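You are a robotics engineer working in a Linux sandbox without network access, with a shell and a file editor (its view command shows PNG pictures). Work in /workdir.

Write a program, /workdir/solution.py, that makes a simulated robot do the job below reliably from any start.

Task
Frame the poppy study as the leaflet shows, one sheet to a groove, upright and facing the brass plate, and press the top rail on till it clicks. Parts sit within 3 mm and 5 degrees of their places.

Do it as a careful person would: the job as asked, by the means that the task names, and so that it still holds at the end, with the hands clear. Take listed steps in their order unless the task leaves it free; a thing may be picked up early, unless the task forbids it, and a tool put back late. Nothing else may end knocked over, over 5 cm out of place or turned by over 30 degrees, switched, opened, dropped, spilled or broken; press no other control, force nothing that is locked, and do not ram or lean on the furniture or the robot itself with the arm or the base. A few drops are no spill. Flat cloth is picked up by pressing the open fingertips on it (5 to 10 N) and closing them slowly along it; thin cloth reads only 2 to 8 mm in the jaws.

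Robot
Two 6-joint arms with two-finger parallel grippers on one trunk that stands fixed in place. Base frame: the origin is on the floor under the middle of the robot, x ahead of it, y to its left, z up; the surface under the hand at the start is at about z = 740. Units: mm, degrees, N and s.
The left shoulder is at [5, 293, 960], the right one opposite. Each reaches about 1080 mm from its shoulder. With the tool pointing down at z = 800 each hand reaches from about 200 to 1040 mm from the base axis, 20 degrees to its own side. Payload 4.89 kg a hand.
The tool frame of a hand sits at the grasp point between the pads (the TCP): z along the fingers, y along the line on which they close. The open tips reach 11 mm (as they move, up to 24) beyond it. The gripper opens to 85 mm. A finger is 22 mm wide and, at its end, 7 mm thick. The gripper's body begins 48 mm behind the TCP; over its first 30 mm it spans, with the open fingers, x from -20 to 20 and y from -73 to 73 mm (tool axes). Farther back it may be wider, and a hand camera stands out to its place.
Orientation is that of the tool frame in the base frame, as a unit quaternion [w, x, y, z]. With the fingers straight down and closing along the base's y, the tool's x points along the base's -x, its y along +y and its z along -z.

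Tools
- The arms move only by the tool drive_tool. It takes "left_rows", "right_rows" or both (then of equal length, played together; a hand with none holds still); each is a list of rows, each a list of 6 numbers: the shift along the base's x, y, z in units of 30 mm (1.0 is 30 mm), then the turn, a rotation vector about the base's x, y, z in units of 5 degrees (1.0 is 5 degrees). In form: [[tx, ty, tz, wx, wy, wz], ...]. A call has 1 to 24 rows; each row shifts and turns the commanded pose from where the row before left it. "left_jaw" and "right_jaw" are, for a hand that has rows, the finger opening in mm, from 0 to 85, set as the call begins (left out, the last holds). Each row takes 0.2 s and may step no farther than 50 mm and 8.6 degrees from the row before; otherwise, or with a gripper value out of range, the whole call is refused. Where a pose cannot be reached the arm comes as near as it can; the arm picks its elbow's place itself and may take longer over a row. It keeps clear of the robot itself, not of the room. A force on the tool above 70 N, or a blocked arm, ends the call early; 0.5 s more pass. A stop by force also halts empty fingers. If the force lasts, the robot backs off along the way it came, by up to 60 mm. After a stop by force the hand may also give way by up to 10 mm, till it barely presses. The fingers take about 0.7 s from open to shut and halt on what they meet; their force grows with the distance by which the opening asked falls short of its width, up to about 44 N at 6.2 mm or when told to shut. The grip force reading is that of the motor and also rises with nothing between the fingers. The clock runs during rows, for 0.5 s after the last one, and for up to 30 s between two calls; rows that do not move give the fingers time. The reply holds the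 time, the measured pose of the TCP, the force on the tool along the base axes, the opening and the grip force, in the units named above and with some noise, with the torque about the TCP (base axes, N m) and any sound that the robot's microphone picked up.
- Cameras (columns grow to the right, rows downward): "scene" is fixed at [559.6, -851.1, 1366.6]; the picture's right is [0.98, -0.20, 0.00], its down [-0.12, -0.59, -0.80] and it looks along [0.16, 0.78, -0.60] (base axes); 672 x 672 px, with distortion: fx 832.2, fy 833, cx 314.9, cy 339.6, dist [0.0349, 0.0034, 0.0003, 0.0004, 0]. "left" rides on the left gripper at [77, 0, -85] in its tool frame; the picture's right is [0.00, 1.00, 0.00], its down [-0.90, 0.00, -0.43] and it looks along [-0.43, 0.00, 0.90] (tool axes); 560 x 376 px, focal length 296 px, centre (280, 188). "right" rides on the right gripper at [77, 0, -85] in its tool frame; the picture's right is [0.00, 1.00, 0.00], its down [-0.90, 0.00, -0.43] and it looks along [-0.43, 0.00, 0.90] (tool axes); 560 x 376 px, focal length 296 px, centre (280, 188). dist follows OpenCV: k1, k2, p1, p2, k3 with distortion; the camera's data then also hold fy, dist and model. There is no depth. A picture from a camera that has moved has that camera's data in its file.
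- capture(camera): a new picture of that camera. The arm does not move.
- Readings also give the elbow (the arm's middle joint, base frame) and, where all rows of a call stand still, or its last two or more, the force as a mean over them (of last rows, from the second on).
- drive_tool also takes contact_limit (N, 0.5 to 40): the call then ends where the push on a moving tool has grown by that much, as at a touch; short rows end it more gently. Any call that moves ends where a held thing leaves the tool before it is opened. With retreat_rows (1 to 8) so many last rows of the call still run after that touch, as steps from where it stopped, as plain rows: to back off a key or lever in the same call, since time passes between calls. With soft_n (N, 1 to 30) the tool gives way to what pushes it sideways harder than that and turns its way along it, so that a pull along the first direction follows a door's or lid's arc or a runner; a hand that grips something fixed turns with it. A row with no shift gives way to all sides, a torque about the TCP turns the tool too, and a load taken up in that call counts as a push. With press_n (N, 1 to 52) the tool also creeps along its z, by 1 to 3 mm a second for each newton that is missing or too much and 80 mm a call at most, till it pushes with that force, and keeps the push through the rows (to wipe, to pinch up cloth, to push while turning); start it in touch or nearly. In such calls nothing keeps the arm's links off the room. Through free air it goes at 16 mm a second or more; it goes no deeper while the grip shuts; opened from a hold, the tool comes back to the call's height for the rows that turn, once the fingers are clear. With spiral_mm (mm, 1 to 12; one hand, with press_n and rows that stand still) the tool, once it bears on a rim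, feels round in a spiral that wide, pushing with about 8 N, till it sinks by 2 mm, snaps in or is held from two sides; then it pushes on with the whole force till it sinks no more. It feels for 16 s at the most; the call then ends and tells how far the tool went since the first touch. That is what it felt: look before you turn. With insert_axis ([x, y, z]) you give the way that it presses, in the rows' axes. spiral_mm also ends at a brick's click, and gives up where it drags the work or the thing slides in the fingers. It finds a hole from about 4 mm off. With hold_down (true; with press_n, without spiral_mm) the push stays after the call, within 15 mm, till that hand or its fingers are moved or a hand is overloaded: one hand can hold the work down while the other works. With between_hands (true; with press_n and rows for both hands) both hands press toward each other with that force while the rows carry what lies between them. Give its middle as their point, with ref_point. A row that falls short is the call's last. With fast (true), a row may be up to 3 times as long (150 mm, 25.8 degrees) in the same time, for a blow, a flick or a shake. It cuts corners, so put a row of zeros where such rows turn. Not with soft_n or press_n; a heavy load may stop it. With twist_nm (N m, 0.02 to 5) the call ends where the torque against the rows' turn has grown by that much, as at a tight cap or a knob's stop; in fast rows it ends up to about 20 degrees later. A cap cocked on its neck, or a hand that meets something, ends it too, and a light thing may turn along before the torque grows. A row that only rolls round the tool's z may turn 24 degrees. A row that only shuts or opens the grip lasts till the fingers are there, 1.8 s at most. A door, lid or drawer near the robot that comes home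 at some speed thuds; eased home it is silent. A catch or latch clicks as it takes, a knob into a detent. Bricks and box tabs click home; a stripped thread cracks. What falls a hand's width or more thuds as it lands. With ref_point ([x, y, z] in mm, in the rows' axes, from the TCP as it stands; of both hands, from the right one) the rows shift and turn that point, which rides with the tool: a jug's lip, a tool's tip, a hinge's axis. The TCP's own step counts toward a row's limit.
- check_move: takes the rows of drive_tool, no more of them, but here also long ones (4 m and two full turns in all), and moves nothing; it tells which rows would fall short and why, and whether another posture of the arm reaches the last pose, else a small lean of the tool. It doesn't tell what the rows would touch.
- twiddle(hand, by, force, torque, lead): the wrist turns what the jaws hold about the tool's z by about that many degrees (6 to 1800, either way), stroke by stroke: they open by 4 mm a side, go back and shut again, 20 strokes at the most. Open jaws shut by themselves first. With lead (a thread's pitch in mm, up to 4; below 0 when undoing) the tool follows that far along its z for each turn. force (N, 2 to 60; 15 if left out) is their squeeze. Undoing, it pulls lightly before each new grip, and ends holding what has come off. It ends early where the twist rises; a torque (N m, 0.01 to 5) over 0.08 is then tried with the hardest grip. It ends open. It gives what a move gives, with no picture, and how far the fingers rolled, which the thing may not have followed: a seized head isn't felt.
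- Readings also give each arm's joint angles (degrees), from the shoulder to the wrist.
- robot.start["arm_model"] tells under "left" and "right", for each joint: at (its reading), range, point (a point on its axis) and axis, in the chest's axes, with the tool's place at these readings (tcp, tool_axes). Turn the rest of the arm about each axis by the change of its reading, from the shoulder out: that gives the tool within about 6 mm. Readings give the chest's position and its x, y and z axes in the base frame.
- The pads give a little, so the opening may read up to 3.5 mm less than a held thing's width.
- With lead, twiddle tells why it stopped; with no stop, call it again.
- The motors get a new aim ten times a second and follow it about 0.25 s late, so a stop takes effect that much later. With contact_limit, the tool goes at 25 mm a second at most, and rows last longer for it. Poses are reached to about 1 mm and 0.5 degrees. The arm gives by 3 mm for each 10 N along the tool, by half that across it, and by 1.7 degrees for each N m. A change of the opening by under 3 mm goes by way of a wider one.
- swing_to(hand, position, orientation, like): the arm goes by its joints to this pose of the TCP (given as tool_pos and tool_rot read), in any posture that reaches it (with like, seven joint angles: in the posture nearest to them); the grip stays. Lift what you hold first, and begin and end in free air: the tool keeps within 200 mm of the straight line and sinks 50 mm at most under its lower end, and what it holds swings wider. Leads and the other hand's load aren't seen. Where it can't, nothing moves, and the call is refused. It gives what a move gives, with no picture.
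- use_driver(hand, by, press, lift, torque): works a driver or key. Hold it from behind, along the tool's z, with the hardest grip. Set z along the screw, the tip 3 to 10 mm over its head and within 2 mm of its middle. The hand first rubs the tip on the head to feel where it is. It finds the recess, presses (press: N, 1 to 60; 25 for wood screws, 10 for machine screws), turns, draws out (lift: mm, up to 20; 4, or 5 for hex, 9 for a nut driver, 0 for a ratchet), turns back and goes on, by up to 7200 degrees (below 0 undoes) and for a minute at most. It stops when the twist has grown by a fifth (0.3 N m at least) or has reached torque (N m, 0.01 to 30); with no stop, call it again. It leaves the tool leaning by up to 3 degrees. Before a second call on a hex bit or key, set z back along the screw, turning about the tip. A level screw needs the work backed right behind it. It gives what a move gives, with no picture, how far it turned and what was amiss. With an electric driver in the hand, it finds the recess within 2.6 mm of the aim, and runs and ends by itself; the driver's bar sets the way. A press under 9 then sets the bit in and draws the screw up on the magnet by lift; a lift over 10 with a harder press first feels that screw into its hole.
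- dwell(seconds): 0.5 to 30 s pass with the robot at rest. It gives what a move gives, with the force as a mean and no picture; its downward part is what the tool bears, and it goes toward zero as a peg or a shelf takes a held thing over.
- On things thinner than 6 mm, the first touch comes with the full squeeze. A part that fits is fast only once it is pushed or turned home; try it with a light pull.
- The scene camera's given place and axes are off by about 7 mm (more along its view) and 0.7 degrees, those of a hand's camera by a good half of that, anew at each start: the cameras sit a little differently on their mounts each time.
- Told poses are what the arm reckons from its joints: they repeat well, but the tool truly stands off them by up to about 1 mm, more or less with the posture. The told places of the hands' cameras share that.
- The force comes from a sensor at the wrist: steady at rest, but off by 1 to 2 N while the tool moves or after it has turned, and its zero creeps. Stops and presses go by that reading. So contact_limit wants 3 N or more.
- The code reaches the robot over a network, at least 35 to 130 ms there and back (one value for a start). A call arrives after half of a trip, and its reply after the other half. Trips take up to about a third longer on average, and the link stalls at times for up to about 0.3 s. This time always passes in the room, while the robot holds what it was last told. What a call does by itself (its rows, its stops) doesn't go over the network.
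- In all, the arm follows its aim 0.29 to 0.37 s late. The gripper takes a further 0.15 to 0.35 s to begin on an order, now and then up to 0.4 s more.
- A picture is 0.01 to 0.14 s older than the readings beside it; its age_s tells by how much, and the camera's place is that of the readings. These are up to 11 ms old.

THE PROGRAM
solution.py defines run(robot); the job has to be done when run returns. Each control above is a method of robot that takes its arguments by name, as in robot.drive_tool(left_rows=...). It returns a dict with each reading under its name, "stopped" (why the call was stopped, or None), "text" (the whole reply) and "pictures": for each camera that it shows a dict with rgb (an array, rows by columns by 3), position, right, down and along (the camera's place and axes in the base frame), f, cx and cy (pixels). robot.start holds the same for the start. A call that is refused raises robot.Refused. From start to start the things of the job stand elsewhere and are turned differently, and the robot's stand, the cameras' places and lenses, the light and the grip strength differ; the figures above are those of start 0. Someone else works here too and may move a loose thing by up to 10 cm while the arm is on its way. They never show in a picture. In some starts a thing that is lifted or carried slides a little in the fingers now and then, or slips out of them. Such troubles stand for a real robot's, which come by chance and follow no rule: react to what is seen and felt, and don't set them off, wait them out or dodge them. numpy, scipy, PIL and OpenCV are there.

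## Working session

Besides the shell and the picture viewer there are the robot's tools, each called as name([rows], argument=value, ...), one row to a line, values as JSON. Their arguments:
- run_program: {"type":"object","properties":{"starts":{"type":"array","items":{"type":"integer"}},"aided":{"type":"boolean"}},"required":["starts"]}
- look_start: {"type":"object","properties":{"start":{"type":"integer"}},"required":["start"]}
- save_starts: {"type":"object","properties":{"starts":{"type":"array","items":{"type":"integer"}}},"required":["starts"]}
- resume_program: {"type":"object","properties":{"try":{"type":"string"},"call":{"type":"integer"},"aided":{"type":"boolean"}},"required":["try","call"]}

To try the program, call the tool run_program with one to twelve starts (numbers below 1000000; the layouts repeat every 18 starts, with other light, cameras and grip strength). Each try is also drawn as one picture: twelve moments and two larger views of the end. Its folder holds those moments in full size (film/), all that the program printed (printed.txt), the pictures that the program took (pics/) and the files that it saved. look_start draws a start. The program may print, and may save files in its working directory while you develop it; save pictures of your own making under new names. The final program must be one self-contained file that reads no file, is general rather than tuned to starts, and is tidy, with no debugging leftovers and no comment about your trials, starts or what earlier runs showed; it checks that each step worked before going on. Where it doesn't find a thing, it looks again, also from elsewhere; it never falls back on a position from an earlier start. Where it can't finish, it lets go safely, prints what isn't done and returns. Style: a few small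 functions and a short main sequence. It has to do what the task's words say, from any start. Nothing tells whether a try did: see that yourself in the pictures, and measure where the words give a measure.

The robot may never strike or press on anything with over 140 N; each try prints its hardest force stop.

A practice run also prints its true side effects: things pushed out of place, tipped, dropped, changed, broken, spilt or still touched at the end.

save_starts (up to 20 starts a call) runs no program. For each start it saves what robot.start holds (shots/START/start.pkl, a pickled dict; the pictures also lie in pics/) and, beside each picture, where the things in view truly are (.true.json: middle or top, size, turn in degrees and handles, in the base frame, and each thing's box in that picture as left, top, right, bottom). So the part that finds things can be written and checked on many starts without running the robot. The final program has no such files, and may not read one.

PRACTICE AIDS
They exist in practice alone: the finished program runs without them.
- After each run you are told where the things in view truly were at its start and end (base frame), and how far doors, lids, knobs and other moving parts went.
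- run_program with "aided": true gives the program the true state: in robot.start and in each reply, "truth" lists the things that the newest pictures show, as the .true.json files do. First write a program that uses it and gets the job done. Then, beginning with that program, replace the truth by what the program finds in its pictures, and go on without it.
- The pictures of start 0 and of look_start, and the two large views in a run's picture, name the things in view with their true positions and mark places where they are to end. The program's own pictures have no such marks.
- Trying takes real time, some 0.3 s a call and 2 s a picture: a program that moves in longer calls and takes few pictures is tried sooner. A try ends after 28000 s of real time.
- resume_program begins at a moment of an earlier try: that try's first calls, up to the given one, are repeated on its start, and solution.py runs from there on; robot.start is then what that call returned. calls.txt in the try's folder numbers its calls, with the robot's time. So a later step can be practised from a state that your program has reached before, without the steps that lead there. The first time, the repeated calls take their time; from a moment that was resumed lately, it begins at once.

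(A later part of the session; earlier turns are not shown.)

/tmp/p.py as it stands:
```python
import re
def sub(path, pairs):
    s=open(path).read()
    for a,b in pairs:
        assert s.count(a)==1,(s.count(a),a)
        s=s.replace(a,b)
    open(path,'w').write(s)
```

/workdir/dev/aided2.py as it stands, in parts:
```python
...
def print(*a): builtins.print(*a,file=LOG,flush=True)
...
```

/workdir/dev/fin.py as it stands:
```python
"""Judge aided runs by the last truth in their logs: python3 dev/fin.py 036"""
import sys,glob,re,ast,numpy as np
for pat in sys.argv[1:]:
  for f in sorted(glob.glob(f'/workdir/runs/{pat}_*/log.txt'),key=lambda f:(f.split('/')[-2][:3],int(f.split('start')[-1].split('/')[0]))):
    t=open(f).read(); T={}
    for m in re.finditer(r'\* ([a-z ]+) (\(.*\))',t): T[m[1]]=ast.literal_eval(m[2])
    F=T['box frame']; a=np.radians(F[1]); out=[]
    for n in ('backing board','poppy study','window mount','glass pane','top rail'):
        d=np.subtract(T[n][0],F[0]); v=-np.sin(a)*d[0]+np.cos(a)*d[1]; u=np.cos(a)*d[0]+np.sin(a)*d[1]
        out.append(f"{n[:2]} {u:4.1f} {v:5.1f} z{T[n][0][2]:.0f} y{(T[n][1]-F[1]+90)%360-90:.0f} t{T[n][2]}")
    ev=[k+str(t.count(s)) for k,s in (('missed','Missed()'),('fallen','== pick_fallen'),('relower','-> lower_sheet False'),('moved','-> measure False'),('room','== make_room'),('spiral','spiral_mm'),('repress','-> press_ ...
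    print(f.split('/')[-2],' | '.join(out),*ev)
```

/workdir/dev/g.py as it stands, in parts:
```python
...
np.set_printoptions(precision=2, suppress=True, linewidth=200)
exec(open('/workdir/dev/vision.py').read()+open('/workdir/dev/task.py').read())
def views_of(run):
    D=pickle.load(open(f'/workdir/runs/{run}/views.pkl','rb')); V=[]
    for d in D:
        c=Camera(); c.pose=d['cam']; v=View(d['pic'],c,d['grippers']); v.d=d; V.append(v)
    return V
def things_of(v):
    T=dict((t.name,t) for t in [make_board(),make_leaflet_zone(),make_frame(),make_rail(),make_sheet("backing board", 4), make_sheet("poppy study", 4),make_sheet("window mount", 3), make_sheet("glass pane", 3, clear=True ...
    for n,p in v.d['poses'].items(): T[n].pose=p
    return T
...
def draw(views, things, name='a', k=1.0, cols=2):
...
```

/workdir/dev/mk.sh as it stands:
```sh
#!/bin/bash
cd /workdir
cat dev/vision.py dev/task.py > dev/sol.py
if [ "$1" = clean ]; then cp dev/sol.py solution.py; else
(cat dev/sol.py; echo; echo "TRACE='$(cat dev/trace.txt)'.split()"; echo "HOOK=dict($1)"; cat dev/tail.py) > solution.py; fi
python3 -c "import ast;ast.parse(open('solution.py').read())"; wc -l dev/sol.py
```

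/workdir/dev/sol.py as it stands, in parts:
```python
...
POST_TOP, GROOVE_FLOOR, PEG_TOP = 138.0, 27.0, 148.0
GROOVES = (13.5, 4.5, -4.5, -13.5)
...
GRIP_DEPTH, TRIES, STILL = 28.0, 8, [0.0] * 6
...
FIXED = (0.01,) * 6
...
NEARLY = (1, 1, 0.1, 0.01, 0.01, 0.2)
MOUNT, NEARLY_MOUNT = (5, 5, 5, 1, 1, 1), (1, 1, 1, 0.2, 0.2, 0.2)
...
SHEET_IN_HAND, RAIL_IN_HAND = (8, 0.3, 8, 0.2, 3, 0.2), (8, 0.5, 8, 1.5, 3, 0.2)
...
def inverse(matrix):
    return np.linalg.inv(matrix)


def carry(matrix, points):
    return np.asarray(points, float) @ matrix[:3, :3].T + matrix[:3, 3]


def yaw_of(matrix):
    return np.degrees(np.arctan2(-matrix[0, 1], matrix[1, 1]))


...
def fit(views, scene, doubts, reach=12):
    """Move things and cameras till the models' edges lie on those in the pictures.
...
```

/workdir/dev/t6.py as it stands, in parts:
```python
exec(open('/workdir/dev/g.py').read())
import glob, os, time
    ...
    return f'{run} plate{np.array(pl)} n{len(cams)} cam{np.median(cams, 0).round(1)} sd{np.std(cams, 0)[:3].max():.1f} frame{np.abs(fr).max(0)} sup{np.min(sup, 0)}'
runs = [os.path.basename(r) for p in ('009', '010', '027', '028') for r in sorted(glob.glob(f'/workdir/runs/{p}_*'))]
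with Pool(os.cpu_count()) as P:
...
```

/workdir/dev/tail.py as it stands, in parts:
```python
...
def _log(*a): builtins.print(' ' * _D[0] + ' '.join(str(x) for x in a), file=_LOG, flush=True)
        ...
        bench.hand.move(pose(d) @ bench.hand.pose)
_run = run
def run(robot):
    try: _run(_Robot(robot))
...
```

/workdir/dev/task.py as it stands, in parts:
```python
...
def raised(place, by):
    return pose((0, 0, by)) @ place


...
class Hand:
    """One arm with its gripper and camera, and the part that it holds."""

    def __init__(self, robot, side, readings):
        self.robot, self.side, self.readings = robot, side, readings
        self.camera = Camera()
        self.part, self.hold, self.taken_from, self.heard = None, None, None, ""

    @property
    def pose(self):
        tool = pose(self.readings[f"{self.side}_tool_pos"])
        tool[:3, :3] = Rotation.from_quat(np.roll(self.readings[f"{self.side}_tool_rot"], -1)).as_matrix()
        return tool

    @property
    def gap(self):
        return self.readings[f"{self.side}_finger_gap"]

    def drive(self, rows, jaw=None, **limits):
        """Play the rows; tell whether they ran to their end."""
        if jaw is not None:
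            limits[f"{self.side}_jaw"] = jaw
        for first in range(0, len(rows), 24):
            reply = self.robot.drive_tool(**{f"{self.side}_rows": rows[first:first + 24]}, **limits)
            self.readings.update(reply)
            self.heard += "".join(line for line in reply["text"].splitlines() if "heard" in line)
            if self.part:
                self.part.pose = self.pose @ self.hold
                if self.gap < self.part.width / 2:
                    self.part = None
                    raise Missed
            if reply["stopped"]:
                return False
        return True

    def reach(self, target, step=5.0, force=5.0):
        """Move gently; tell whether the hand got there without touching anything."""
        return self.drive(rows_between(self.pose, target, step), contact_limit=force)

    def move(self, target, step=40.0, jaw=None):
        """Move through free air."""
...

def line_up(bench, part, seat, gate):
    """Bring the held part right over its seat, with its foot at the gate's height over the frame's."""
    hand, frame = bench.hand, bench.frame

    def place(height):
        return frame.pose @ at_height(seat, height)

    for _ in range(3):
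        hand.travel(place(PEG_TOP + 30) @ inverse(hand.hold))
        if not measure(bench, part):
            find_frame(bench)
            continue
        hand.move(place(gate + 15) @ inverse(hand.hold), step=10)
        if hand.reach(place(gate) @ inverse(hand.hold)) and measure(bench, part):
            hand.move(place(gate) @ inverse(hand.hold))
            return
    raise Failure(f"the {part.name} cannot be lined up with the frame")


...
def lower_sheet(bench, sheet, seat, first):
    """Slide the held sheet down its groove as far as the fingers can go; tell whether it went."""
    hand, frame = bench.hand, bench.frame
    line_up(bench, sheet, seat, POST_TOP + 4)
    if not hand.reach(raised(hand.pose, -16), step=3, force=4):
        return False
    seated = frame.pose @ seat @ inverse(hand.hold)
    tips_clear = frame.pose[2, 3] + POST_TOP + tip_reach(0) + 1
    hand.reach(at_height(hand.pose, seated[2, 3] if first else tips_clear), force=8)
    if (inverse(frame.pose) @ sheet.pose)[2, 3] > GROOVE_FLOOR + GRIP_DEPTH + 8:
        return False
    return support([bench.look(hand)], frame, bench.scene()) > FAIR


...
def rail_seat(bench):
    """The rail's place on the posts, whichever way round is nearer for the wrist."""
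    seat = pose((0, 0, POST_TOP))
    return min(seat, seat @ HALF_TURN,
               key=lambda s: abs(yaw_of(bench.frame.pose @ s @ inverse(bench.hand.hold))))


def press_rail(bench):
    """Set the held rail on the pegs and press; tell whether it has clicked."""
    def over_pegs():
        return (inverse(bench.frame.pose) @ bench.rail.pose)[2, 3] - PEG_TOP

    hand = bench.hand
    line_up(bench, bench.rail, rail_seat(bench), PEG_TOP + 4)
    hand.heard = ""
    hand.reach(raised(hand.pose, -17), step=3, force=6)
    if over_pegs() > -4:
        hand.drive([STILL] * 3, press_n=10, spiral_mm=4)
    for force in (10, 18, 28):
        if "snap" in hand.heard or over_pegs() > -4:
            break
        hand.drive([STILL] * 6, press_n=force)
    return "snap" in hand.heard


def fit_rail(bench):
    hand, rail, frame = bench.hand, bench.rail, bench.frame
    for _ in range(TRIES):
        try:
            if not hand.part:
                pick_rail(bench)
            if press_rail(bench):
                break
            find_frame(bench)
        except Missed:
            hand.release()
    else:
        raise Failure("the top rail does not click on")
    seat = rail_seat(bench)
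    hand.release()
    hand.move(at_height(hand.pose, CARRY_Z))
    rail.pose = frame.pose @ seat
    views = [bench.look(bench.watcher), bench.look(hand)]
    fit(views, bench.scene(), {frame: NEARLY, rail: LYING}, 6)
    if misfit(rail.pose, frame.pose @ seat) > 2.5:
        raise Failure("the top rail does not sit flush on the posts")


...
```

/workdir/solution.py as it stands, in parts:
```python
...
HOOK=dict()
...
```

```bash
cd /workdir && cat > /tmp/b.py <<'E'
import glob,re,sys,ast,numpy as np
np.set_printoptions(precision=2,suppress=True,linewidth=200)
rows=[]
num=lambda s:[float(x) for x in re.findall(r'-?\d+\.?\d*',s)]
for pat in sys.argv[1:]:
 for f in sorted(glob.glob(f'/workdir/runs/{pat}_*/log.txt')):
    L=open(f).read().split('\n'); T={}; tcp=None; cur=None; k=0; pend=None
    for i,l in enumerate(L):
        s=l.strip()
        m=re.match(r'\* ([a-z ]+) (\(.*\))',s)
        if m: T[m[1]]=ast.literal_eval(m[2])
        m=re.match(r'#\d+ [\d.]+ r (\[.*?\]) (-?[\d.]+)',s)
        if m:
            tcp=np.array(ast.literal_eval(m[1])); ty=float(m[2])
            if pend:
                pend['after'].append((tcp.copy(),ty,'STOP' in s))
                if len(pend['after'])==2: rows.append(pend); pend=None
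        if s.startswith('== line_up'): cur=s[11:]; k=0
        m=re.match(r'fit \[\d+, \d+\] (.*?) mid\[(.*?)\] yaw (-?[\d.]+) tilt\[(.*?)\]',s)
        if m and cur:
            if m[1]=='box frame': F=(np.array(num(m[2])),float(m[3]))
            if m[1]==cur: P=(np.array(num(m[2])),float(m[3]),num(m[4]))
        if s.startswith('-> measure True'):
            k+=1
            if k==2: pend=dict(run=f.split('/')[-2],name=cur,F=F,P=P,tcp=tcp.copy(),ty=ty,TF=T['box frame'],TP=T[cur],after=[])
out={}
for r in rows:
    a=np.radians(r['F'][1]); R=np.array([[np.cos(a),np.sin(a)],[-np.sin(a),np.cos(a)]])
    est=R@(r['P'][0]-r['F'][0])[:2]; tcp=R@(r['tcp']-r['F'][0])[:2]; tru=R@(np.subtract(r['TP'][0],r['TF'][0]))[:2]
    g={'b':13.5,'p':4.5,'w':-4.5,'g':-13.5,'t':0}[r['name'][0]]
    mv=R@(r['after'][0][0]-r['tcp'])[:2]
    dy=(r['P'][1]-r['F'][1]+90)%180-90; dty=(r['ty']-r['F'][1]+90)%180-90; my=r['after'][0][1]-r['ty']
    stop=r['after'][1][2] and r['after'][1][0][2]>r['tcp'][2]-9.5
    row=[est[0]-tru[0],est[1]-tru[1],tcp[1]-tru[1],est[0]+mv[0],est[1]+mv[1]-g,tru[0]+mv[0],tru[1]+mv[1]-g,dy+my,dy-dty,r['P'][2][0],stop]
    out.setdefault(r['name'],[]).append(row)
    if stop: print(r['run'],r['name'][:5],np.array(row))
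print('cols: est-tru u, v, tcp-tru v, told miss u, v, true miss u, v, told yaw miss, fit yaw - tcp yaw, tilt, stop')
for n,v in out.items():
    v=np.array(v,float); print(n,len(v),'\n  mean',v.mean(0),'\n  sd  ',v.std(0))
E
python3 /tmp/b.py 036 037 038 039 040 041
```

```text
036_start39 glass [-0.7  -0.73  0.21  0.88  0.47  1.58  1.2   0.42  0.3  -0.3   1.  ]
036_start39 top r [-4.19 -0.03 -0.53  0.01 -0.24  4.2  -0.21  0.23  0.06  0.32  1.  ]
037_start38 backi [ 0.19 -0.09 -0.69 -0.34 -0.09 -0.54 -0.01 -0.45  0.15  0.45  1.  ]
038_start48 top r [-0.19  1.29  1.58 -0.46 -0.5  -0.27 -1.79  0.42  0.    0.3   1.  ]
038_start53 glass [-0.98  1.01  0.98  0.01  0.19  0.99 -0.82 -0.1  -0.08 -0.04  1.  ]
038_start53 top r [ 0.47 -0.38 -0.16  0.85  0.54  0.38  0.93 -0.3   0.   -0.34  1.  ]
039_start47 glass [-0.43  1.12  0.6  -0.83 -0.64 -0.39 -1.76 -0.38  0.16 -0.3   1.  ]
039_start47 glass [-1.48  0.54 -0.44 -1.25 -0.19  0.23 -0.73 -0.04  0.3   0.15  1.  ]
039_start47 glass [-0.35  0.34  0.07 -0.13  0.42  0.22  0.08 -0.36  0.12  0.52  1.  ]
039_start47 top r [ 0.92  1.43  1.88 -0.02 -0.57 -0.94 -2.01 -0.03  0.09  0.02  1.  ]
040_start55 backi [-0.69 -0.46 -0.98  0.11  0.93  0.8   1.39  0.17  0.04  0.19  1.  ]
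040_start57 top r [-0.91  0.73  0.16  0.09 -0.07  1.   -0.8  -0.16 -0.13 -0.35  1.  ]
040_start59 glass [-0.65  1.9   0.95 -0.12 -0.07  0.53 -1.97 -0.12  0.13  0.13  1.  ]
040_start61 poppy [ 0.56  0.92  1.15 -0.33  0.02 -0.89 -0.9   0.39 -0.01  0.46  1.  ]
041_start63 top r [-0.64 -0.84 -1.06  0.36 -0.04  1.    0.8   0.33 -0.03 -0.02  1.  ]
041_start64 top r [ 1.09  0.67 -0.1   0.15 -0.09 -0.94 -0.75 -0.06  0.09  1.02  1.  ]
041_start65 poppy [-1.06 -0.76 -1.78  0.57  0.79  1.63  1.55 -0.04  0.48  0.12  1.  ]
041_start68 top r [-1.68  0.63 -0.05  0.42  0.33  2.1  -0.3  -0.22  0.05 -0.07  1.  ]
041_start70 top r [-1.69  1.41  1.72  0.68  0.24  2.37 -1.17  0.09 -0.33  0.74  1.  ]
041_start71 glass [ 0.46  0.11 -0.57 -0.29 -0.54 -0.74 -0.65 -0.24 -0.1   0.07  1.  ]
041_start71 glass [-1.41  0.   -0.96  0.21  0.59  1.62  0.59 -0.23  0.01  0.14  1.  ]
041_start71 top r [ 0.35 -1.38 -1.93  0.72  0.38  0.37  1.75 -0.25 -0.09  0.13  1.  ]
cols: est-tru u, v, tcp-tru v, told miss u, v, true miss u, v, told yaw miss, fit yaw - tcp yaw, tilt, stop
backing board 36 
  mean [-0.05  0.11  0.07  0.09 -0.03  0.14 -0.14 -0.01  0.    0.04  0.06] 
  sd   [0.42 0.39 0.56 0.41 0.38 0.45 0.52 0.23 0.14 0.24 0.23]
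poppy study 29 
  mean [-0.2  -0.11 -0.01 -0.07 -0.12  0.13 -0.01 -0.01  0.02 -0.04  0.07] 
  sd   [0.41 0.54 0.86 0.44 0.52 0.66 0.71 0.17 0.12 0.23 0.25]
window mount 27 
  mean [-0.26 -0.21 -0.12  0.08  0.01  0.33  0.22  0.01 -0.09 -0.05  0.  ] 
  sd   [0.43 0.41 0.8  0.54 0.48 0.72 0.75 0.18 0.1  0.21 0.  ]
glass pane 35 
  mean [-0.39  0.12  0.11 -0.09 -0.07  0.29 -0.19 -0.05  0.09 -0.08  0.23] 
  sd   [0.55 0.91 0.68 0.48 0.42 0.76 1.03 0.2  0.19 0.22 0.42]
top rail 27 
  mean [-0.33  0.54  0.54  0.02 -0.01  0.35 -0.55 -0.    0.01  0.05  0.37] 
  sd   [1.04 0.7  0.91 0.4  0.31 1.11 0.85 0.19 0.14 0.5  0.48]
```

```bash
cd /workdir && cat > /tmp/e.py <<'E'
exec(open('/tmp/p.py').read())
sub('/workdir/dev/task.py',[
('''    if not hand.reach(raised(hand.pose, -16), step=3, force=4):
        return False
''','''    if not hand.reach(raised(hand.pose, -16), step=3, force=4):
        hand.drive([STILL] * 3, press_n=5, spiral_mm=3)
    if height_in(frame, sheet) > POST_TOP - 8:
        return False
'''),
('''    if (inverse(frame.pose) @ sheet.pose)[2, 3] > GROOVE_FLOOR + GRIP_DEPTH + 8:''',
 '''    if height_in(frame, sheet) > GROOVE_FLOOR + GRIP_DEPTH + 8:'''),
('''def line_up(bench, part, seat, gate):''','''def height_in(frame, part):
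    return part.pose[2, 3] - frame.pose[2, 3]


def line_up(bench, part, seat, gate):'''),
('''    def drive(self, rows, jaw=None, **limits):''','''    @property
    def load(self):
        return -self.readings[f"{self.side}_wrist_force"][2]

    def drive(self, rows, jaw=None, **limits):'''),
])
s=open('/workdir/dev/task.py').read()
a=s.index('def press_rail'); b=s.index('def fit_rail')
s=s[:a]+'''def press_rail(bench):
    """Set the held rail on the pegs and press; tell whether it has clicked or holds a light pull."""
    def on_pegs():
        return height_in(bench.frame, bench.rail) < POST_TOP + 2.5

    hand = bench.hand
    line_up(bench, bench.rail, rail_seat(bench), PEG_TOP + 4)
    hand.heard, own_weight = "", hand.load
    hand.reach(raised(hand.pose, -17), step=3, force=6)
    if not on_pegs():
        hand.drive([STILL] * 3, press_n=10, spiral_mm=4)
    for force in (10, 18, 28):
        if on_pegs() and "snap" not in hand.heard:
            hand.drive([STILL] * 6, press_n=force)
    if "snap" not in hand.heard:
        pressed = hand.pose
        hand.move(raised(pressed, 16), step=3)
        if hand.load < own_weight + 3:
            return False
        hand.reach(pressed, step=3, force=12)
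        hand.drive([STILL] * 6, press_n=18)
    return True


'''+s[b:]
open('/workdir/dev/task.py','w').write(s)
sub('/workdir/dev/tail.py',[
('''_run = run
''','''    if HOOK.get('sheetoff') and part is not bench.rail and part.name + 'off' not in _done:
        _done.add(part.name + 'off'); a = time.time() * 1000 % 6.283; d = HOOK['sheetoff'] * np.array([np.cos(a), np.sin(a), 0]); _log('HOOK off', d)
        bench.hand.move(pose(d) @ bench.hand.pose)
if HOOK.get('deaf'):
    Hand.heard = property(lambda s: '', lambda s, v: None)
_run = run
''')])
E
python3 /tmp/e.py; dev/mk.sh "sheetoff=2.0,railoff=7,deaf=1"
```

```text
1112 dev/sol.py
```

run_program(starts=[64,65,71,63], aided=true)

```text
start 64: the program ran to its end; ended at 439 s after 216 calls; force stops 0; side effects: none; picture: runs/042_start64/film.png
truly, at the start (base frame, mm): box frame middle [718.0, -330.0, 822.0], turned -87.0 degrees; glass pane middle [624.0, -129.0, 803.0], turned -87.0 degrees; window mount middle [756.0, -533.0, 803.0], turned -87.0 degrees; poppy study middle [643.0, -538.0, 803.0], turned -87.0 degrees; backing board middle [734.0, -124.0, 803.0], turned -87.0 degrees; top rail middle [572.0, -249.0, 757.0], turned -93.0 degrees; framing board middle [678.0, -332.0, 753.0], turned -87.0 degrees
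truly, at the end (base frame, mm): box frame middle [720.0, -331.0, 822.0], turned -88.0 degrees; glass pane middle [706.0, -332.0, 830.0], turned -88.0 degrees; window mount middle [715.0, -331.0, 830.0], turned -88.0 degrees; poppy study middle [725.0, -331.0, 830.0], turned -87.0 degrees; top rail middle [720.0, -331.0, 896.0], turned -88.0 degrees; framing board middle [678.0, -332.0, 753.0], turned -87.0 degrees; frame leaflet middle [965.0, -373.0, 873.0], turned -88.0 degrees; yellow painting shirt middle [671.0, 285.0, 764.0], its own corners (two of the hem, then the upper outer ends) [[647.0, 312.0, 741.0], [634.0, 264.0, 742.0], [696.0, 194.0, 741.0], [576.0, 363.0, 743.0]], the middle of its top edge [674.0, 326.0, 741.0], 25% lying open
The study is framed and the top rail has clicked on.

start 65: the program ran to its end; ended at 514 s after 251 calls; force stops 0; side effects: none; picture: runs/042_start65/film.png
truly, at the start (base frame, mm): box frame middle [703.0, -281.0, 822.0], turned -173.0 degrees; glass pane middle [645.0, -69.0, 803.0], turned -89.0 degrees; window mount middle [765.0, -477.0, 803.0], turned -89.0 degrees; poppy study middle [651.0, -479.0, 803.0], turned -89.0 degrees; backing board middle [755.0, -67.0, 803.0], turned -89.0 degrees; top rail middle [553.0, -111.0, 756.0], turned 93.0 degrees; framing board middle [693.0, -273.0, 753.0], turned -89.0 degrees
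truly, at the end (base frame, mm): box frame middle [705.0, -280.0, 822.0], turned -173.0 degrees; glass pane middle [645.0, -69.0, 803.0], turned -89.0 degrees; window mount middle [761.0, -480.0, 803.0], turned -88.0 degrees; poppy study middle [706.0, -284.0, 830.0], turned -173.0 degrees; backing board middle [707.0, -293.0, 830.0], turned -173.0 degrees; top rail middle [552.0, -111.0, 755.0], turned 92.0 degrees; frame leaflet middle [992.0, -372.0, 873.0], turned -99.0 degrees; framing board middle [693.0, -273.0, 753.0], turned -89.0 degrees; yellow painting shirt middle [671.0, 335.0, 764.0], its own corners (two of the hem, then the upper outer ends) [[647.0, 362.0, 741.0], [634.0, 314.0, 742.0], [696.0, 244.0, 741.0], [576.0, 413.0, 743.0]], the middle of its top edge [674.0, 376.0, 741.0], 25% lying open
Stopped: the window mount does not go into its groove. Not fitted: window mount, glass pane, top rail.

start 71: the program ran to its end; ended at 343 s after 182 calls; force stops 0; side effects: none; picture: runs/042_start71/film.png
truly, at the start (base frame, mm): box frame middle [706.0, -384.0, 822.0], turned -15.0 degrees; glass pane middle [632.0, -151.0, 803.0], turned -88.0 degrees; window mount middle [758.0, -557.0, 803.0], turned -88.0 degrees; poppy study middle [645.0, -561.0, 803.0], turned -88.0 degrees; backing board middle [742.0, -147.0, 803.0], turned -88.0 degrees; top rail middle [537.0, -436.0, 755.0], turned 84.0 degrees; yellow painting shirt middle [671.0, 285.0, 764.0], its own corners (two of the hem, then the upper outer ends) [[647.0, 312.0, 741.0], [634.0, 264.0, 742.0], [696.0, 194.0, 741.0], [576.0, 363.0, 743.0]], the middle of its top edge [674.0, 326.0, 741.0], 25% lying open
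truly, at the end (base frame, mm): box frame middle [702.0, -383.0, 822.0], turned -15.0 degrees; glass pane middle [698.0, -395.0, 830.0], turned -15.0 degrees; window mount middle [701.0, -387.0, 830.0], turned -15.0 degrees; poppy study middle [703.0, -379.0, 830.0], turned -15.0 degrees; backing board middle [705.0, -370.0, 830.0], turned -15.0 degrees; top rail middle [702.0, -383.0, 896.0], turned 165.0 degrees; framing board middle [683.0, -354.0, 753.0], turned -88.0 degrees; frame leaflet middle [953.0, -470.0, 873.0], turned -92.0 degrees; yellow painting shirt middle [671.0, 285.0, 764.0], its own corners (two of the hem, then the upper outer ends) [[647.0, 312.0, 741.0], [634.0, 264.0, 742.0], [696.0, 194.0, 741.0], [576.0, 363.0, 743.0]], the middle of its top edge [674.0, 326.0, 741.0], 25% lying open
The study is framed and the top rail has clicked on.

start 63: the program ran to its end; ended at 440 s after 218 calls; force stops 0; side effects: none; picture: runs/042_start63/film.png
truly, at the start (base frame, mm): box frame middle [797.0, -268.0, 822.0], turned 90.0 degrees; glass pane middle [648.0, -51.0, 803.0], turned -90.0 degrees; window mount middle [763.0, -461.0, 803.0], turned -90.0 degrees; poppy study middle [649.0, -461.0, 803.0], turned -90.0 degrees; backing board middle [758.0, -51.0, 803.0], turned -90.0 degrees; top rail middle [579.0, -196.0, 757.0], turned 100.0 degrees; framing board middle [693.0, -256.0, 753.0], turned -90.0 degrees
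truly, at the end (base frame, mm): box frame middle [798.0, -267.0, 822.0], turned 90.0 degrees; backing board middle [784.0, -266.0, 830.0], turned 90.0 degrees; top rail middle [798.0, -267.0, 896.0], turned -90.0 degrees; frame leaflet middle [989.0, -252.0, 873.0], turned -89.0 degrees; framing board middle [693.0, -256.0, 753.0], turned -90.0 degrees; yellow painting shirt middle [671.0, 385.0, 764.0], its own corners (two of the hem, then the upper outer ends) [[647.0, 412.0, 741.0], [634.0, 364.0, 742.0], [696.0, 294.0, 741.0], [576.0, 463.0, 743.0]], the middle of its top edge [674.0, 426.0, 741.0], 25% lying open
The study is framed and the top rail has clicked on.
```

```bash
cd /workdir && python3 dev/fin.py 042; for s in 64 63 71; do echo --- $s; grep -h "HOOK\|spiral\|-> lower\|-> press_rail" runs/042_start$s/log.txt | sed 's/gap.*STOP//' | cut -c1-220; done; echo; sed -n '/== frame_sheet window/,$p' runs/042_start65/log.txt | grep "HOOK\|spiral\|-> lower\|!!\|STOP\|\* window\|\* box\|best_fit" | sed 's/gap.*STOP/STOP/' | cut -c1-200 | head -90
```

```text
042_start63 ba  1.0  14.0 z830 y0 t0 | po -0.0   5.0 z830 y0 t0 | wi  0.0  -3.0 z830 y0 t0 | gl  0.0 -13.0 z830 y0 t0 | to  0.0   0.0 z896 y180 t0 relower1 spiral5 repress1
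042_start64 ba  0.5  14.0 z830 y0 t0 | po  0.2   5.0 z830 y1 t0 | wi -0.2  -5.0 z830 y0 t0 | gl  0.5 -14.0 z830 y0 t0 | to  0.0   0.0 z896 y0 t0 relower1 spiral5 repress1
042_start65 ba -0.4  13.1 z830 y0 t0 | po -0.5   4.1 z830 y0 t0 | wi -31.2 205.3 z803 y85 t0 | gl 33.8 -216.7 z803 y84 t0 | to 131.3 -186.4 z755 y265 t15 relower9 spiral10 reboard1
042_start71 ba -0.5  13.3 z830 y0 t0 | po -0.1   4.1 z830 y0 t0 | wi  0.1  -4.1 z830 y0 t0 | gl -0.8 -12.6 z830 y0 t0 | to  0.0   0.0 z896 y180 t0 spiral5
--- 64
  HOOK off [-1.84 -0.78  0.  ]
  #38 78.5 r [732.0, -327.5, 998.2] -90.8 F [0.2, 0.0, 3.9] gap 4.0 34.0 {'press_n': 5, 'spiral_mm': 3}  ['the right tool went since the first touch: [1.4, 0.3, -4.1]']
 -> lower_sheet False
 -> lower_sheet True
  HOOK off [ 0.3  -1.98  0.  ]
  #83 170.6 r [723.7, -330.8, 937.3] -87.4 F [-0.1, 3.0, 0.5] gap 4.0 34.1 {'press_n': 5, 'spiral_mm': 3}  
 -> lower_sheet True
  HOOK off [2.   0.11 0.  ]
  #112 234.6 r [714.9, -329.6, 922.1] -87.7 F [1.7, -1.4, 1.1] gap 2.8 31.8 {'press_n': 5, 'spiral_mm': 3}  ['the right tool went since the first touch: [-2.6, 0.7, -69.1]']
 -> lower_sheet True
  HOOK off [-1.87 -0.71  0.  ]
  #141 295.2 r [704.9, -331.1, 913.7] -88.1 F [-0.3, 0.2, -1.5] gap 2.8 33.2 {'press_n': 5, 'spiral_mm': 3}  
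 -> lower_sheet True
  HOOK off [-6.97 -0.65  0.  ]
  #184 382.3 r [711.9, -329.7, 923.7] -88.4 F [-3.3, -1.3, 7.0] gap 44.0 37.9 {'press_n': 10, 'spiral_mm': 4}  ['the right tool went since the first touch: [0.4, 0.6, -1.7]']
 -> press_rail False
 -> press_rail True
--- 63
  HOOK off [-0.08  2.    0.  ]
  #38 77.7 r [783.6, -266.2, 919.2] 89.7 F [0.1, -0.2, -0.5] gap 4.0 19.2 {'press_n': 5, 'spiral_mm': 3}  
 -> lower_sheet True
  HOOK off [-1.74  0.99  0.  ]
  #67 138.3 r [792.9, -267.2, 982.6] 90.2 F [0.0, 0.3, -0.3]   it sank and bears again, or is held from two ['the right tool went since the first touch: [2.7, -1.2, -7.5]']
 -> lower_sheet False
 -> lower_sheet True
  HOOK off [ 1.73 -1.    0.  ]
  #112 232.2 r [803.1, -267.6, 921.1] 89.7 F [-0.7, 2.1, 1.0] gap 3.1 17.6 {'press_n': 5, 'spiral_mm': 3}  
 -> lower_sheet True
  HOOK off [ 0.81 -1.83  0.  ]
  #141 292.5 r [811.3, -267.9, 914.4] 89.5 F [-0.4, 0.5, -1.1] gap 2.7 17.9 {'press_n': 5, 'spiral_mm': 3}  ['the right tool went since the first touch: [0.0, 0.7, -74.3]']
 -> lower_sheet True
  HOOK off [2.02 6.7  0.  ]
  #184 378.9 r [797.8, -258.0, 916.2] 90.2 F [-2.1, -2.6, 6.3] gap 44.1 22.4 {'press_n': 10, 'spiral_mm': 4}  ['the right tool went since the first touch: [0.0, 1.9, -1.5]']
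 -> press_rail False
 -> press_rail True
--- 71
  HOOK off [0.99 1.74 0.  ]
  #38 70.4 r [707.9, -370.4, 918.8] -15.1 F [-0.2, 0.4, -0.1] gap 4.1 30.7 {'press_n': 5, 'spiral_mm': 3}  ['the right tool went since the first touch: [-1.3, -2.0, -72.5]']
 -> lower_sheet True
  HOOK off [ 1.67 -1.1   0.  ]
  #67 129.3 r [707.7, -380.4, 909.0] -14.9 F [0.2, 0.3, 0.1] gap 4.1 31.1 {'press_n': 5, 'spiral_mm': 3}  
 -> lower_sheet True
  HOOK off [ 1.73 -1.    0.  ]
  #96 183.7 r [705.0, -390.1, 915.3] -14.7 F [0.1, -0.1, 0.0] gap 3.0 29.4 {'press_n': 5, 'spiral_mm': 3}  ['the right tool went since the first touch: [-0.8, -0.2, -74.5]']
 -> lower_sheet True
  HOOK off [-0.68  1.88  0.  ]
  #125 241.3 r [701.8, -395.9, 924.7] -14.6 F [0.4, -0.5, -0.6] gap 3.0 30.0 {'press_n': 5, 'spiral_mm': 3}  
 -> lower_sheet True
  HOOK off [-5.76 -3.98  0.  ]
  #168 318.6 r [700.7, -382.7, 908.8] -15.2 F [0.2, -0.5, 0.6]   it sank and bears again, or is held from two ['the right tool went since the first touch: [0.8, 2.9, -10.2]', 'heard: snap']
 -> press_rail True

  best_fit [28, 29] 9 0.99 window mount mid[ 765.46 -477.4   802.36] yaw -89.09 tilt[-4.47 -0.06]
        * window mount ([761.0, -477.0, 803.0], -89.0, 0, [748.0, 858.0])
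       * window mount ([761.0, -477.0, 985.0], -89.0, 0, [930.0, 1040.0])
         * window mount ([706.0, -278.0, 983.0], -173.0, 0, [928.0, 1039.0])
          * window mount ([706.0, -278.0, 983.0], -173.0, 0, [928.0, 1038.0])
          * window mount ([706.0, -278.0, 983.0], -173.0, 0, [928.0, 1039.0])
          * window mount ([706.0, -278.0, 983.0], -173.0, 0, [928.0, 1038.0])
    best_fit [30] 9 0.96 window mount mid[ 704.62 -277.05  985.05] yaw -173.11 tilt[-0.04  0.1 ]
         * window mount ([706.0, -278.0, 958.0], -174.0, 0, [903.0, 1013.0])
         * window mount ([706.0, -278.0, 943.0], -173.0, 0, [888.0, 998.0])
    best_fit [32] 9 0.95 window mount mid[ 704.72 -276.93  944.2 ] yaw -173.03 tilt[ 0.06 -0.01]
         * window mount ([705.0, -278.0, 944.0], -173.0, 1, [889.0, 999.0])
  HOOK off [ 0.59 -1.91  0.  ]
        * window mount ([706.0, -280.0, 944.0], -173.0, 1, [889.0, 999.0])
  #111 208.8 r [705.3, -279.5, 991.0] 7.0 F [-0.1, 0.0, 1.0] STOP  the force on the tool changed by as much as  
        * window mount ([706.0, -280.0, 941.0], -173.0, 0, [886.0, 996.0])
  #112 226.1 r [706.6, -278.3, 983.9] 10.3 F [-1.5, 0.5, 2.9] gap 2.8 26.0 {'press_n': 5, 'spiral_mm': 3}  ['the right tool went since the first touch: [2.0, 1.1, -6.9]']
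        * box frame ([705.0, -281.0, 822.0], -173.0, 0, [748.0, 896.0])
        * window mount ([703.0, -279.0, 935.0], -170.0, 6, [873.0, 997.0])
 -> lower_sheet False
        * box frame ([706.0, -281.0, 822.0], -173.0, 0, [748.0, 896.0])
        * window mount ([704.0, -279.0, 935.0], -170.0, 5, [873.0, 997.0])
        * window mount ([704.0, -279.0, 985.0], -170.0, 5, [924.0, 1046.0])
        * window mount ([628.0, -282.0, 1071.0], 180.0, 11, [1003.0, 1139.0])
        * window mount ([754.0, -282.0, 1066.0], -180.0, 10, [999.0, 1134.0])
        * window mount ([754.0, -282.0, 1067.0], -180.0, 10, [1000.0, 1134.0])
  best_fit [34, 35] 26 0.96 box frame mid[ 704.62 -281.67  817.06] yaw -173.49 tilt[-0. -0.]
         * window mount ([703.0, -279.0, 976.0], -173.0, 3, [917.0, 1035.0])
    best_fit [36] 9 0.93 window mount mid[ 701.44 -277.59  976.15] yaw -173.51 tilt[-0.16 -3.03]
         * window mount ([706.0, -279.0, 959.0], -173.0, 0, [904.0, 1015.0])
         * window mount ([706.0, -279.0, 944.0], -173.0, 1, [889.0, 999.0])
    best_fit [38] 9 0.94 window mount mid[ 705.   -277.52  944.55] yaw -173.60 tilt[-0.34 -0.05]
         * window mount ([705.0, -279.0, 944.0], -173.0, 0, [888.0, 999.0])
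  #128 248.4 r [703.3, -278.3, 994.2] 7.2 F [1.1, 0.3, -0.1] STOP  the force on the tool changed by as much as  
        * window mount ([705.0, -279.0, 941.0], -173.0, 0, [885.0, 996.0])
  #129 262.6 r [706.0, -276.2, 952.1] 7.0 F [-1.0, 0.5, -0.9] STOP  it sank and bears again, or is held from two ['the right tool went since the first touch: [2.4, 2.2, -41.7]']
        * window mount ([706.0, -277.0, 899.0], -173.0, 2, [841.0, 957.0])
  #130 264.0 r [706.3, -276.0, 946.1] 7.0 F [0.8, 0.0, -3.3] STOP  the force on the tool changed by as much as  
        * box frame ([706.0, -281.0, 823.0], -173.0, 0, [748.0, 897.0])
        * window mount ([707.0, -276.0, 893.0], -173.0, 2, [835.0, 951.0])
 -> lower_sheet False
        * box frame ([706.0, -281.0, 822.0], -173.0, 0, [748.0, 897.0])
        * window mount ([707.0, -277.0, 894.0], -173.0, 2, [836.0, 952.0])
        * box frame ([706.0, -281.0, 822.0], -173.0, 0, [748.0, 896.0])
        * window mount ([706.0, -276.0, 982.0], -173.0, 2, [924.0, 1040.0])
        * window mount ([628.0, -282.0, 1067.0], -180.0, 11, [998.0, 1136.0])
        * window mount ([753.0, -283.0, 1067.0], 180.0, 12, [998.0, 1135.0])
        * window mount ([753.0, -283.0, 1067.0], 180.0, 11, [998.0, 1135.0])
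  best_fit [40, 41] 26 0.94 box frame mid[ 705.26 -281.59  816.92] yaw -173.38 tilt[-0. -0.]
         * window mount ([705.0, -279.0, 980.0], -173.0, 1, [923.0, 1037.0])
    best_fit [42] 9 0.98 window mount mid[ 704.07 -276.88  981.63] yaw -173.20 tilt[-0.16 -1.32]
         * window mount ([706.0, -279.0, 958.0], -173.0, 0, [903.0, 1013.0])
         * window mount ([707.0, -279.0, 943.0], -173.0, 0, [887.0, 998.0])
          * window mount ([706.0, -279.0, 943.0], -173.0, 0, [888.0, 999.0])
          * window mount ([706.0, -279.0, 944.0], -173.0, 0, [888.0, 999.0])
    best_fit [44] 9 0.97 window mount mid[ 705.79 -277.45  943.92] yaw -173.55 tilt[-0.11  0.13]
         * window mount ([705.0, -279.0, 944.0], -173.0, 0, [888.0, 999.0])
  #146 286.7 r [702.3, -279.5, 994.6] 7.2 F [-0.6, 0.1, -0.1] STOP  the force on the tool changed by as much as  
        * window mount ([705.0, -279.0, 941.0], -173.0, 0, [886.0, 997.0])
  #147 304.0 r [700.8, -277.3, 989.4] 10.3 F [4.3, -0.8, 3.7] gap 2.8 26.1 {'press_n': 5, 'spiral_mm': 3}  ['the right tool went since the first touch: [-2.3, 1.8, -4.7]']
        * window mount ([701.0, -279.0, 936.0], -170.0, 4, [876.0, 997.0])
 -> lower_sheet False
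        * box frame ([705.0, -281.0, 822.0], -173.0, 0, [748.0, 896.0])
        * window mount ([701.0, -278.0, 936.0], -170.0, 4, [875.0, 997.0])
        * window mount ([699.0, -278.0, 980.0], -170.0, 5, [919.0, 1041.0])
        * window mount ([626.0, -283.0, 1068.0], 180.0, 15, [995.0, 1140.0])
        * window mount ([751.0, -282.0, 1067.0], 180.0, 15, [994.0, 1140.0])
  best_fit [46, 47] 26 0.95 box frame mid[ 704.19 -280.99  817.16] yaw -173.17 tilt[-0. -0.]
         * window mount ([702.0, -279.0, 981.0], -173.0, 3, [922.0, 1039.0])
          * window mount ([702.0, -279.0, 980.0], -173.0, 3, [921.0, 1039.0])
          * window mount ([702.0, -279.0, 980.0], -173.0, 3, [922.0, 1039.0])
          * window mount ([702.0, -279.0, 980.0], -173.0, 3, [921.0, 1039.0])
    best_fit [48] 9 0.88 window mount mid[ 701.09 -277.29  981.94] yaw -173.05 tilt[ 0.14 -3.46]
         * window mount ([706.0, -279.0, 959.0], -173.0, 0, [903.0, 1014.0])
         * window mount ([706.0, -279.0, 942.0], -173.0, 0, [887.0, 998.0])
          * window mount ([705.0, -279.0, 942.0], -173.0, 0, [887.0, 998.0])
    best_fit [50] 9 0.88 window mount mid[ 704.79 -276.89  943.25] yaw -173.14 tilt[-0.06  0.16]
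         * window mount ([706.0, -279.0, 944.0], -173.0, 0, [888.0, 999.0])
  #163 326.8 r [701.6, -279.2, 994.3] 7.4 F [0.4, -0.1, 0.1] STOP  the force on the tool changed by as much as  
        * window mount ([706.0, -279.0, 941.0], -173.0, 0, [886.0, 996.0])
  #164 344.1 r [703.3, -279.8, 987.5] 10.2 F [5.4, 3.5, 5.6] gap 3.2 26.2 {'press_n': 5, 'spiral_mm': 3}  ['the right tool went since the first touch: [1.3, -0.5, -6.5]']
        * window mount ([702.0, -280.0, 935.0], -170.0, 6, [873.0, 997.0])
 -> lower_sheet False
        * window mount ([702.0, -280.0, 934.0], -170.0, 6, [872.0, 997.0])
        * window mount ([700.0, -282.0, 979.0], -170.0, 6, [917.0, 1042.0])
        * window mount ([625.0, -282.0, 1068.0], -180.0, 17, [993.0, 1142.0])
        * window mount ([750.0, -282.0, 1068.0], -180.0, 16, [994.0, 1142.0])
  best_fit [52, 53] 26 0.95 box frame mid[ 703.96 -280.99  816.8 ] yaw -172.66 tilt[-0. -0.]
         * window mount ([704.0, -279.0, 980.0], -172.0, 2, [922.0, 1038.0])
    best_fit [54] 9 0.94 window mount mid[ 702.37 -276.68  980.63] yaw -172.72 tilt[-0.23 -2.49]
```

```bash
cd /workdir && cat > dev/ev_measure.py <<'E'
exec(open('/workdir/dev/g.py').read())
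import glob,re,multiprocessing as mp,copy
IN_PLANE=(8,0.01,8,0.01,3,0.01); RAIL_PLANE=(8,0.01,8,1.5,3,0.01)
def centred(tool,place):
    hold=inverse(tool)@place
    hold=pose(turn=np.degrees(np.cross(hold[:3,1]*hold[1,1],(0,1,0))))@hold
    return tool@pose((0,-hold[1,3],0))@hold
NAMES=['backing board','poppy study','window mount','glass pane','top rail']
def one(run):
    t=open(f'/workdir/runs/{run}/log.txt').read(); V=views_of(run); out=[]
    for m in re.finditer(r'fit \[(\d+), (\d+)\] (backing board|poppy study|window mount|glass pane|top rail) mid',t):
        side,top=V[int(m[1])],V[int(m[2])]; name=m[3]
        if side.d['hand']!='left' or top.grippers[0][0][2,3]>(1003 if name!='top rail' else 932) or top.grippers[0][1][0,1,1]<-30: continue
        T=things_of(side); frame,part,board=T['box frame'],T[name],T['framing board']
        for k in range(min(NAMES.index(name),3)): frame.boxes=np.vstack([frame.boxes,T[NAMES[k]].boxes+(0,GROOVES[k],GROOVE_FLOOR)])
        scene=[x for x in T.values() if x.pose is not None]; tool=top.grippers[0][0]
        TR=top.d['truth']; f0,p0,c0,c1,b0=frame.pose,part.pose,side.camera.pose,top.camera.pose,board.pose
        mid=part.boxes[0].mean(0)
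        def err():
            R=frame.pose[:3,:3].T
            e=R@(carry(part.pose,mid)-frame.pose[:3,3]-np.subtract(TR[name][0],TR['box frame'][0]))
            return [e[0],e[1],((yaw_of(part.pose)-yaw_of(frame.pose))-(TR[name][1]-TR['box frame'][1])+90)%180-90]
        res=[err()]
        tight,loose=(RAIL_PLANE,RAIL_IN_HAND) if name=='top rail' else (IN_PLANE,SHEET_IN_HAND)
        for var in VARS:
            frame.pose,part.pose,side.camera.pose,top.camera.pose,board.pose=f0,centred(tool,p0),c0,c1,b0
            var(side,top,scene,frame,part,tight,loose)
            res.append(err())
        out.append((run,name,int(m[1]),np.array(res)))
    return out
def v1(side,top,scene,frame,part,tight,loose):
    fit([side],scene,{part:tight},4); fit([side,top],scene,{frame:NEARLY,part:tight,side.camera:NEARLY_MOUNT},3)
def v2(side,top,scene,frame,part,tight,loose):
    fit([side],scene,{part:tight},4); fit([side,top],scene,{frame:NEARLY,part:loose,side.camera:NEARLY_MOUNT},3)
def v3(side,top,scene,frame,part,tight,loose):
    fit([side],scene,{part:tight},4); fit([side,top],scene,{frame:NEARLY,part:tight,side.camera:NEARLY_MOUNT,top.camera:NEARLY_MOUNT},3)
def v4(side,top,scene,frame,part,tight,loose):
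    fit([side],scene,{part:tight},4); fit([side,top],scene,{frame:NEARLY,part:tight,side.camera:MOUNT},3)
def v5(side,top,scene,frame,part,tight,loose):
    fit([side],scene,{part:tight},4); fit([top],scene,{frame:NEARLY},3); fit([side],scene,{frame:FIXED,side.camera:NEARLY_MOUNT},3); fit([side],scene,{part:tight},3)
VARS=[v1,v2,v3,v4,v5]
if __name__=='__main__':
    runs=[f.split('/')[-1] for p in sys.argv[1:] for f in sorted(glob.glob(f'/workdir/runs/{p}_*'))]
    R=sum(mp.Pool(2).map(one,runs),[]); pickle.dump(R,open('/tmp/R.pkl','wb'))
    for n in NAMES:
        E=np.array([r[3] for r in R if r[1]==n]); print(n,len(E))
        for k,c in enumerate('uvy'): print('  ',c,'rms',np.sqrt((E[:,:,k]**2).mean(0)),'mean',E[:,:,k].mean(0),'max',np.abs(E[:,:,k]).max(0))
E
time OMP_NUM_THREADS=1 python3 dev/ev_measure.py 036 037 038 039 040 041 042
```

```text
backing board 34
   u rms [0.43 0.46 0.43 0.41 0.5  0.45] mean [-0.05 -0.07 -0.05 -0.05 -0.04 -0.11] max [1.   0.93 0.93 0.88 1.4  0.93]
   v rms [0.38 0.51 0.39 0.36 0.51 0.52] mean [ 0.07  0.    0.04  0.13  0.   -0.01] max [0.72 1.25 0.78 0.7  1.26 1.3 ]
   y rms [0.38 0.36 0.38 0.36 0.36 0.36] mean [-0.03 -0.03 -0.04 -0.03 -0.03 -0.03] max [1.13 0.97 1.05 0.99 0.95 0.94]
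poppy study 28
   u rms [0.49 0.52 0.49 0.52 0.54 0.53] mean [-0.27 -0.27 -0.26 -0.3  -0.3  -0.27] max [1.06 1.12 1.01 1.06 1.13 1.1 ]
   v rms [0.53 0.72 0.53 0.49 0.72 0.73] mean [-0.17 -0.1  -0.14 -0.17 -0.1  -0.1 ] max [1.05 1.5  1.05 0.95 1.51 1.53]
   y rms [0.34 0.32 0.34 0.32 0.32 0.32] mean [-0.05 -0.06 -0.06 -0.07 -0.06 -0.05] max [0.95 0.84 0.93 0.85 0.83 0.84]
window mount 34
   u rms [0.49 0.5  0.52 0.53 0.54 0.48] mean [-0.18 -0.13 -0.07 -0.13 -0.16 -0.1 ] max [1.12 1.02 1.1  1.13 1.04 1.08]
   v rms [1.21 0.76 0.53 0.6  0.76 0.78] mean [-0.74 -0.29 -0.21 -0.31 -0.29 -0.28] max [3.13 1.67 2.17 2.3  1.67 1.7 ]
   y rms [0.55 0.35 0.38 0.36 0.35 0.35] mean [-0.24 -0.01  0.02 -0.01 -0.    0.  ] max [1.6  0.9  0.95 0.94 0.88 0.86]
glass pane 38
   u rms [0.67 0.61 0.64 0.66 0.63 0.67] mean [-0.33 -0.21 -0.21 -0.24 -0.23 -0.24] max [1.47 1.57 1.43 1.45 1.6  1.39]
   v rms [0.9  0.62 0.66 0.96 0.62 0.62] mean [ 0.07 -0.08 -0.02 -0.15 -0.08 -0.08] max [2.21 1.15 1.69 2.25 1.16 1.19]
   y rms [0.4  0.39 0.39 0.4  0.39 0.4 ] mean [-0.06 -0.13 -0.11 -0.13 -0.13 -0.14] max [1.09 0.97 0.9  0.93 0.96 0.99]
top rail 30
   u rms [1.04 1.01 1.01 0.99 1.01 0.99] mean [-0.22 -0.17 -0.18 -0.17 -0.17 -0.17] max [4.19 4.21 4.2  4.1  4.04 4.17]
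   v rms [0.95 1.26 1.14 1.15 1.35 1.13] mean [0.33 0.36 0.36 0.26 0.4  0.15] max [1.99 2.5  2.46 2.12 2.72 2.27]
   y rms [0.36 0.38 0.37 0.38 0.39 0.38] mean [-0.16 -0.18 -0.17 -0.17 -0.18 -0.17] max [0.89 1.06 0.99 1.05 1.04 1.06]
real	0m31.408s
user	0m54.581s
sys	0m2.437s
```

```bash
cd /workdir && cat > /tmp/a.py <<'E'
exec(open('/workdir/dev/g.py').read())
R=pickle.load(open('/tmp/R.pkl','rb'))
for r in R:
    if (np.abs(r[3][2,:2])>(1.3 if r[1]!='top rail' else 1.6)).any(): print(r[0],r[1],r[2],r[3][0],r[3][2])
for r in R:
    if r[0]=='036_start39' and r[1]=='top rail': k=r[2]
V=views_of('036_start39'); T=things_of(V[k]); 
draw([V[k],V[k+1]],[T['top rail'],T['box frame']],k=1.8)
E
python3 /tmp/a.py; sed -n '/== pick_rail/,$p' runs/036_start39/log.txt | grep "fit\|\* top\|\* box" | cut -c1-170 | tail -32
```

```text
036_start39 top rail 94 [-4.19 -0.03 -0.27] [-4.2  -0.09 -0.27]
040_start59 glass pane 33 [-0.65  1.9  -0.12] [ 0.93  1.69 -0.11]
040_start59 top rail 51 [-0.41  1.46 -0.67] [-0.43  1.63 -0.65]
041_start65 window mount 34 [ 0.06 -0.61  0.63] [ 0.01 -2.17  0.43]
041_start68 top rail 45 [-1.68  0.63 -0.22] [-1.71  0.54 -0.15]
041_start70 top rail 47 [-1.7   1.41 -0.41] [-0.08  1.78 -0.28]
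041_start71 glass pane 39 [-1.41  0.01 -0.82] [-1.43 -0.03 -0.86]
042_start63 top rail 51 [-0.28 -1.99 -0.16] [-0.27 -2.46 -0.19]
042_start63 top rail 58 [-0.35 -1.43  0.09] [-0.57 -1.89  0.11]
  best_fit [87, 88] 36 0.99 top rail mid[ 584.71 -264.13  757.62] yaw -61.06 tilt[2.02 0.35]
  fit [89, 90] framing board mid[ 681.67 -248.7   755.88] yaw -89.87 tilt[-0.   -0.01] [0.78 0.37]
  best_fit [89, 90] 3 0.97 top rail mid[ 584.99 -263.96  756.08] yaw -61.16 tilt[0.03 0.35]
  best_fit [91] 1 0.96 top rail mid[ 585.09 -263.9   756.1 ] yaw -61.13 tilt[0.03 0.35]
        * top rail ([586.0, -265.0, 758.0], -61.0, 0, [748.0, 767.0])
        * top rail ([585.0, -264.0, 927.0], -61.0, 0, [918.0, 937.0])
         * top rail ([585.0, -264.0, 1022.0], -61.0, 0, [1013.0, 1032.0])
         * top rail ([723.0, -250.0, 1022.0], -90.0, 0, [1012.0, 1031.0])
         * top rail ([722.0, -249.0, 936.0], -90.0, 1, [926.0, 947.0])
          * top rail ([722.0, -249.0, 937.0], -90.0, 1, [926.0, 947.0])
    fit [92, 93] framing board mid[ 681.49 -248.83  755.88] yaw -89.87 tilt[-0.   -0.01] [0.96 0.4 ]
    fit [92, 93] box frame mid[ 722.07 -248.7   816.65] yaw -89.86 tilt[0. 0.] [0.89 0.  ]
    fit [92, 93] cam [ 4.55  3.61 -6.5  -0.15 -0.03 -0.1 ]
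    best_fit [92] 9 0.87 top rail mid[ 721.81 -248.93  935.73] yaw -90.16 tilt[-0.  -0.2]
    fit [92, 93] box frame mid[ 721.88 -248.78  816.65] yaw -89.85 tilt[0. 0.] [0.89 0.  ]
    fit [92, 93] top rail mid[ 722.54 -249.    935.37] yaw -90.22 tilt[-0.1  -0.38] [0.85 0.67]
    fit [92, 93] cam [ 4.6   3.78 -6.65 -0.12 -0.04 -0.17]
         * top rail ([721.0, -249.0, 925.0], -90.0, 1, [916.0, 935.0])
         * top rail ([722.0, -249.0, 910.0], -90.0, 0, [900.0, 920.0])
    fit [94, 95] framing board mid[ 681.48 -248.96  755.88] yaw -89.87 tilt[-0.   -0.01] [0.96 0.39]
    fit [94, 95] box frame mid[ 722.11 -248.81  816.64] yaw -89.87 tilt[0. 0.] [0.89 0.  ]
    fit [94, 95] cam [ 4.49  3.11 -6.52 -0.22 -0.04 -0.1 ]
    best_fit [94] 9 0.84 top rail mid[ 722.18 -243.82  908.61] yaw -90.26 tilt[ 0.27 -0.37]
    fit [94, 95] box frame mid[ 722.23 -248.86  816.64] yaw -89.87 tilt[0. 0.] [0.89 0.  ]
    fit [94, 95] top rail mid[ 722.19 -243.67  908.79] yaw -90.14 tilt[ 0.32 -0.24] [0.84 0.7 ]
    fit [94, 95] cam [ 4.56  3.43 -6.64 -0.2  -0.04 -0.14]
         * top rail ([722.0, -254.0, 911.0], -90.0, 0, [901.0, 921.0])
        * top rail ([722.0, -254.0, 905.0], -90.0, 0, [896.0, 915.0])
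        * top rail ([722.0, -250.0, 896.0], -90.0, 0, [886.0, 905.0])
 fit [96, 97] box frame mid[ 721.95 -249.18  816.66] yaw -89.96 tilt[0. 0.] [0.89 0.77]
 fit [96, 97] top rail mid[ 722.26 -248.98  894.61] yaw -90.23 tilt[ 0.41 -0.03] [0.89 0.92]
 misfit 0.96 [-0.19  0.38 -0.55  0.41 -0.03 -0.27]
```

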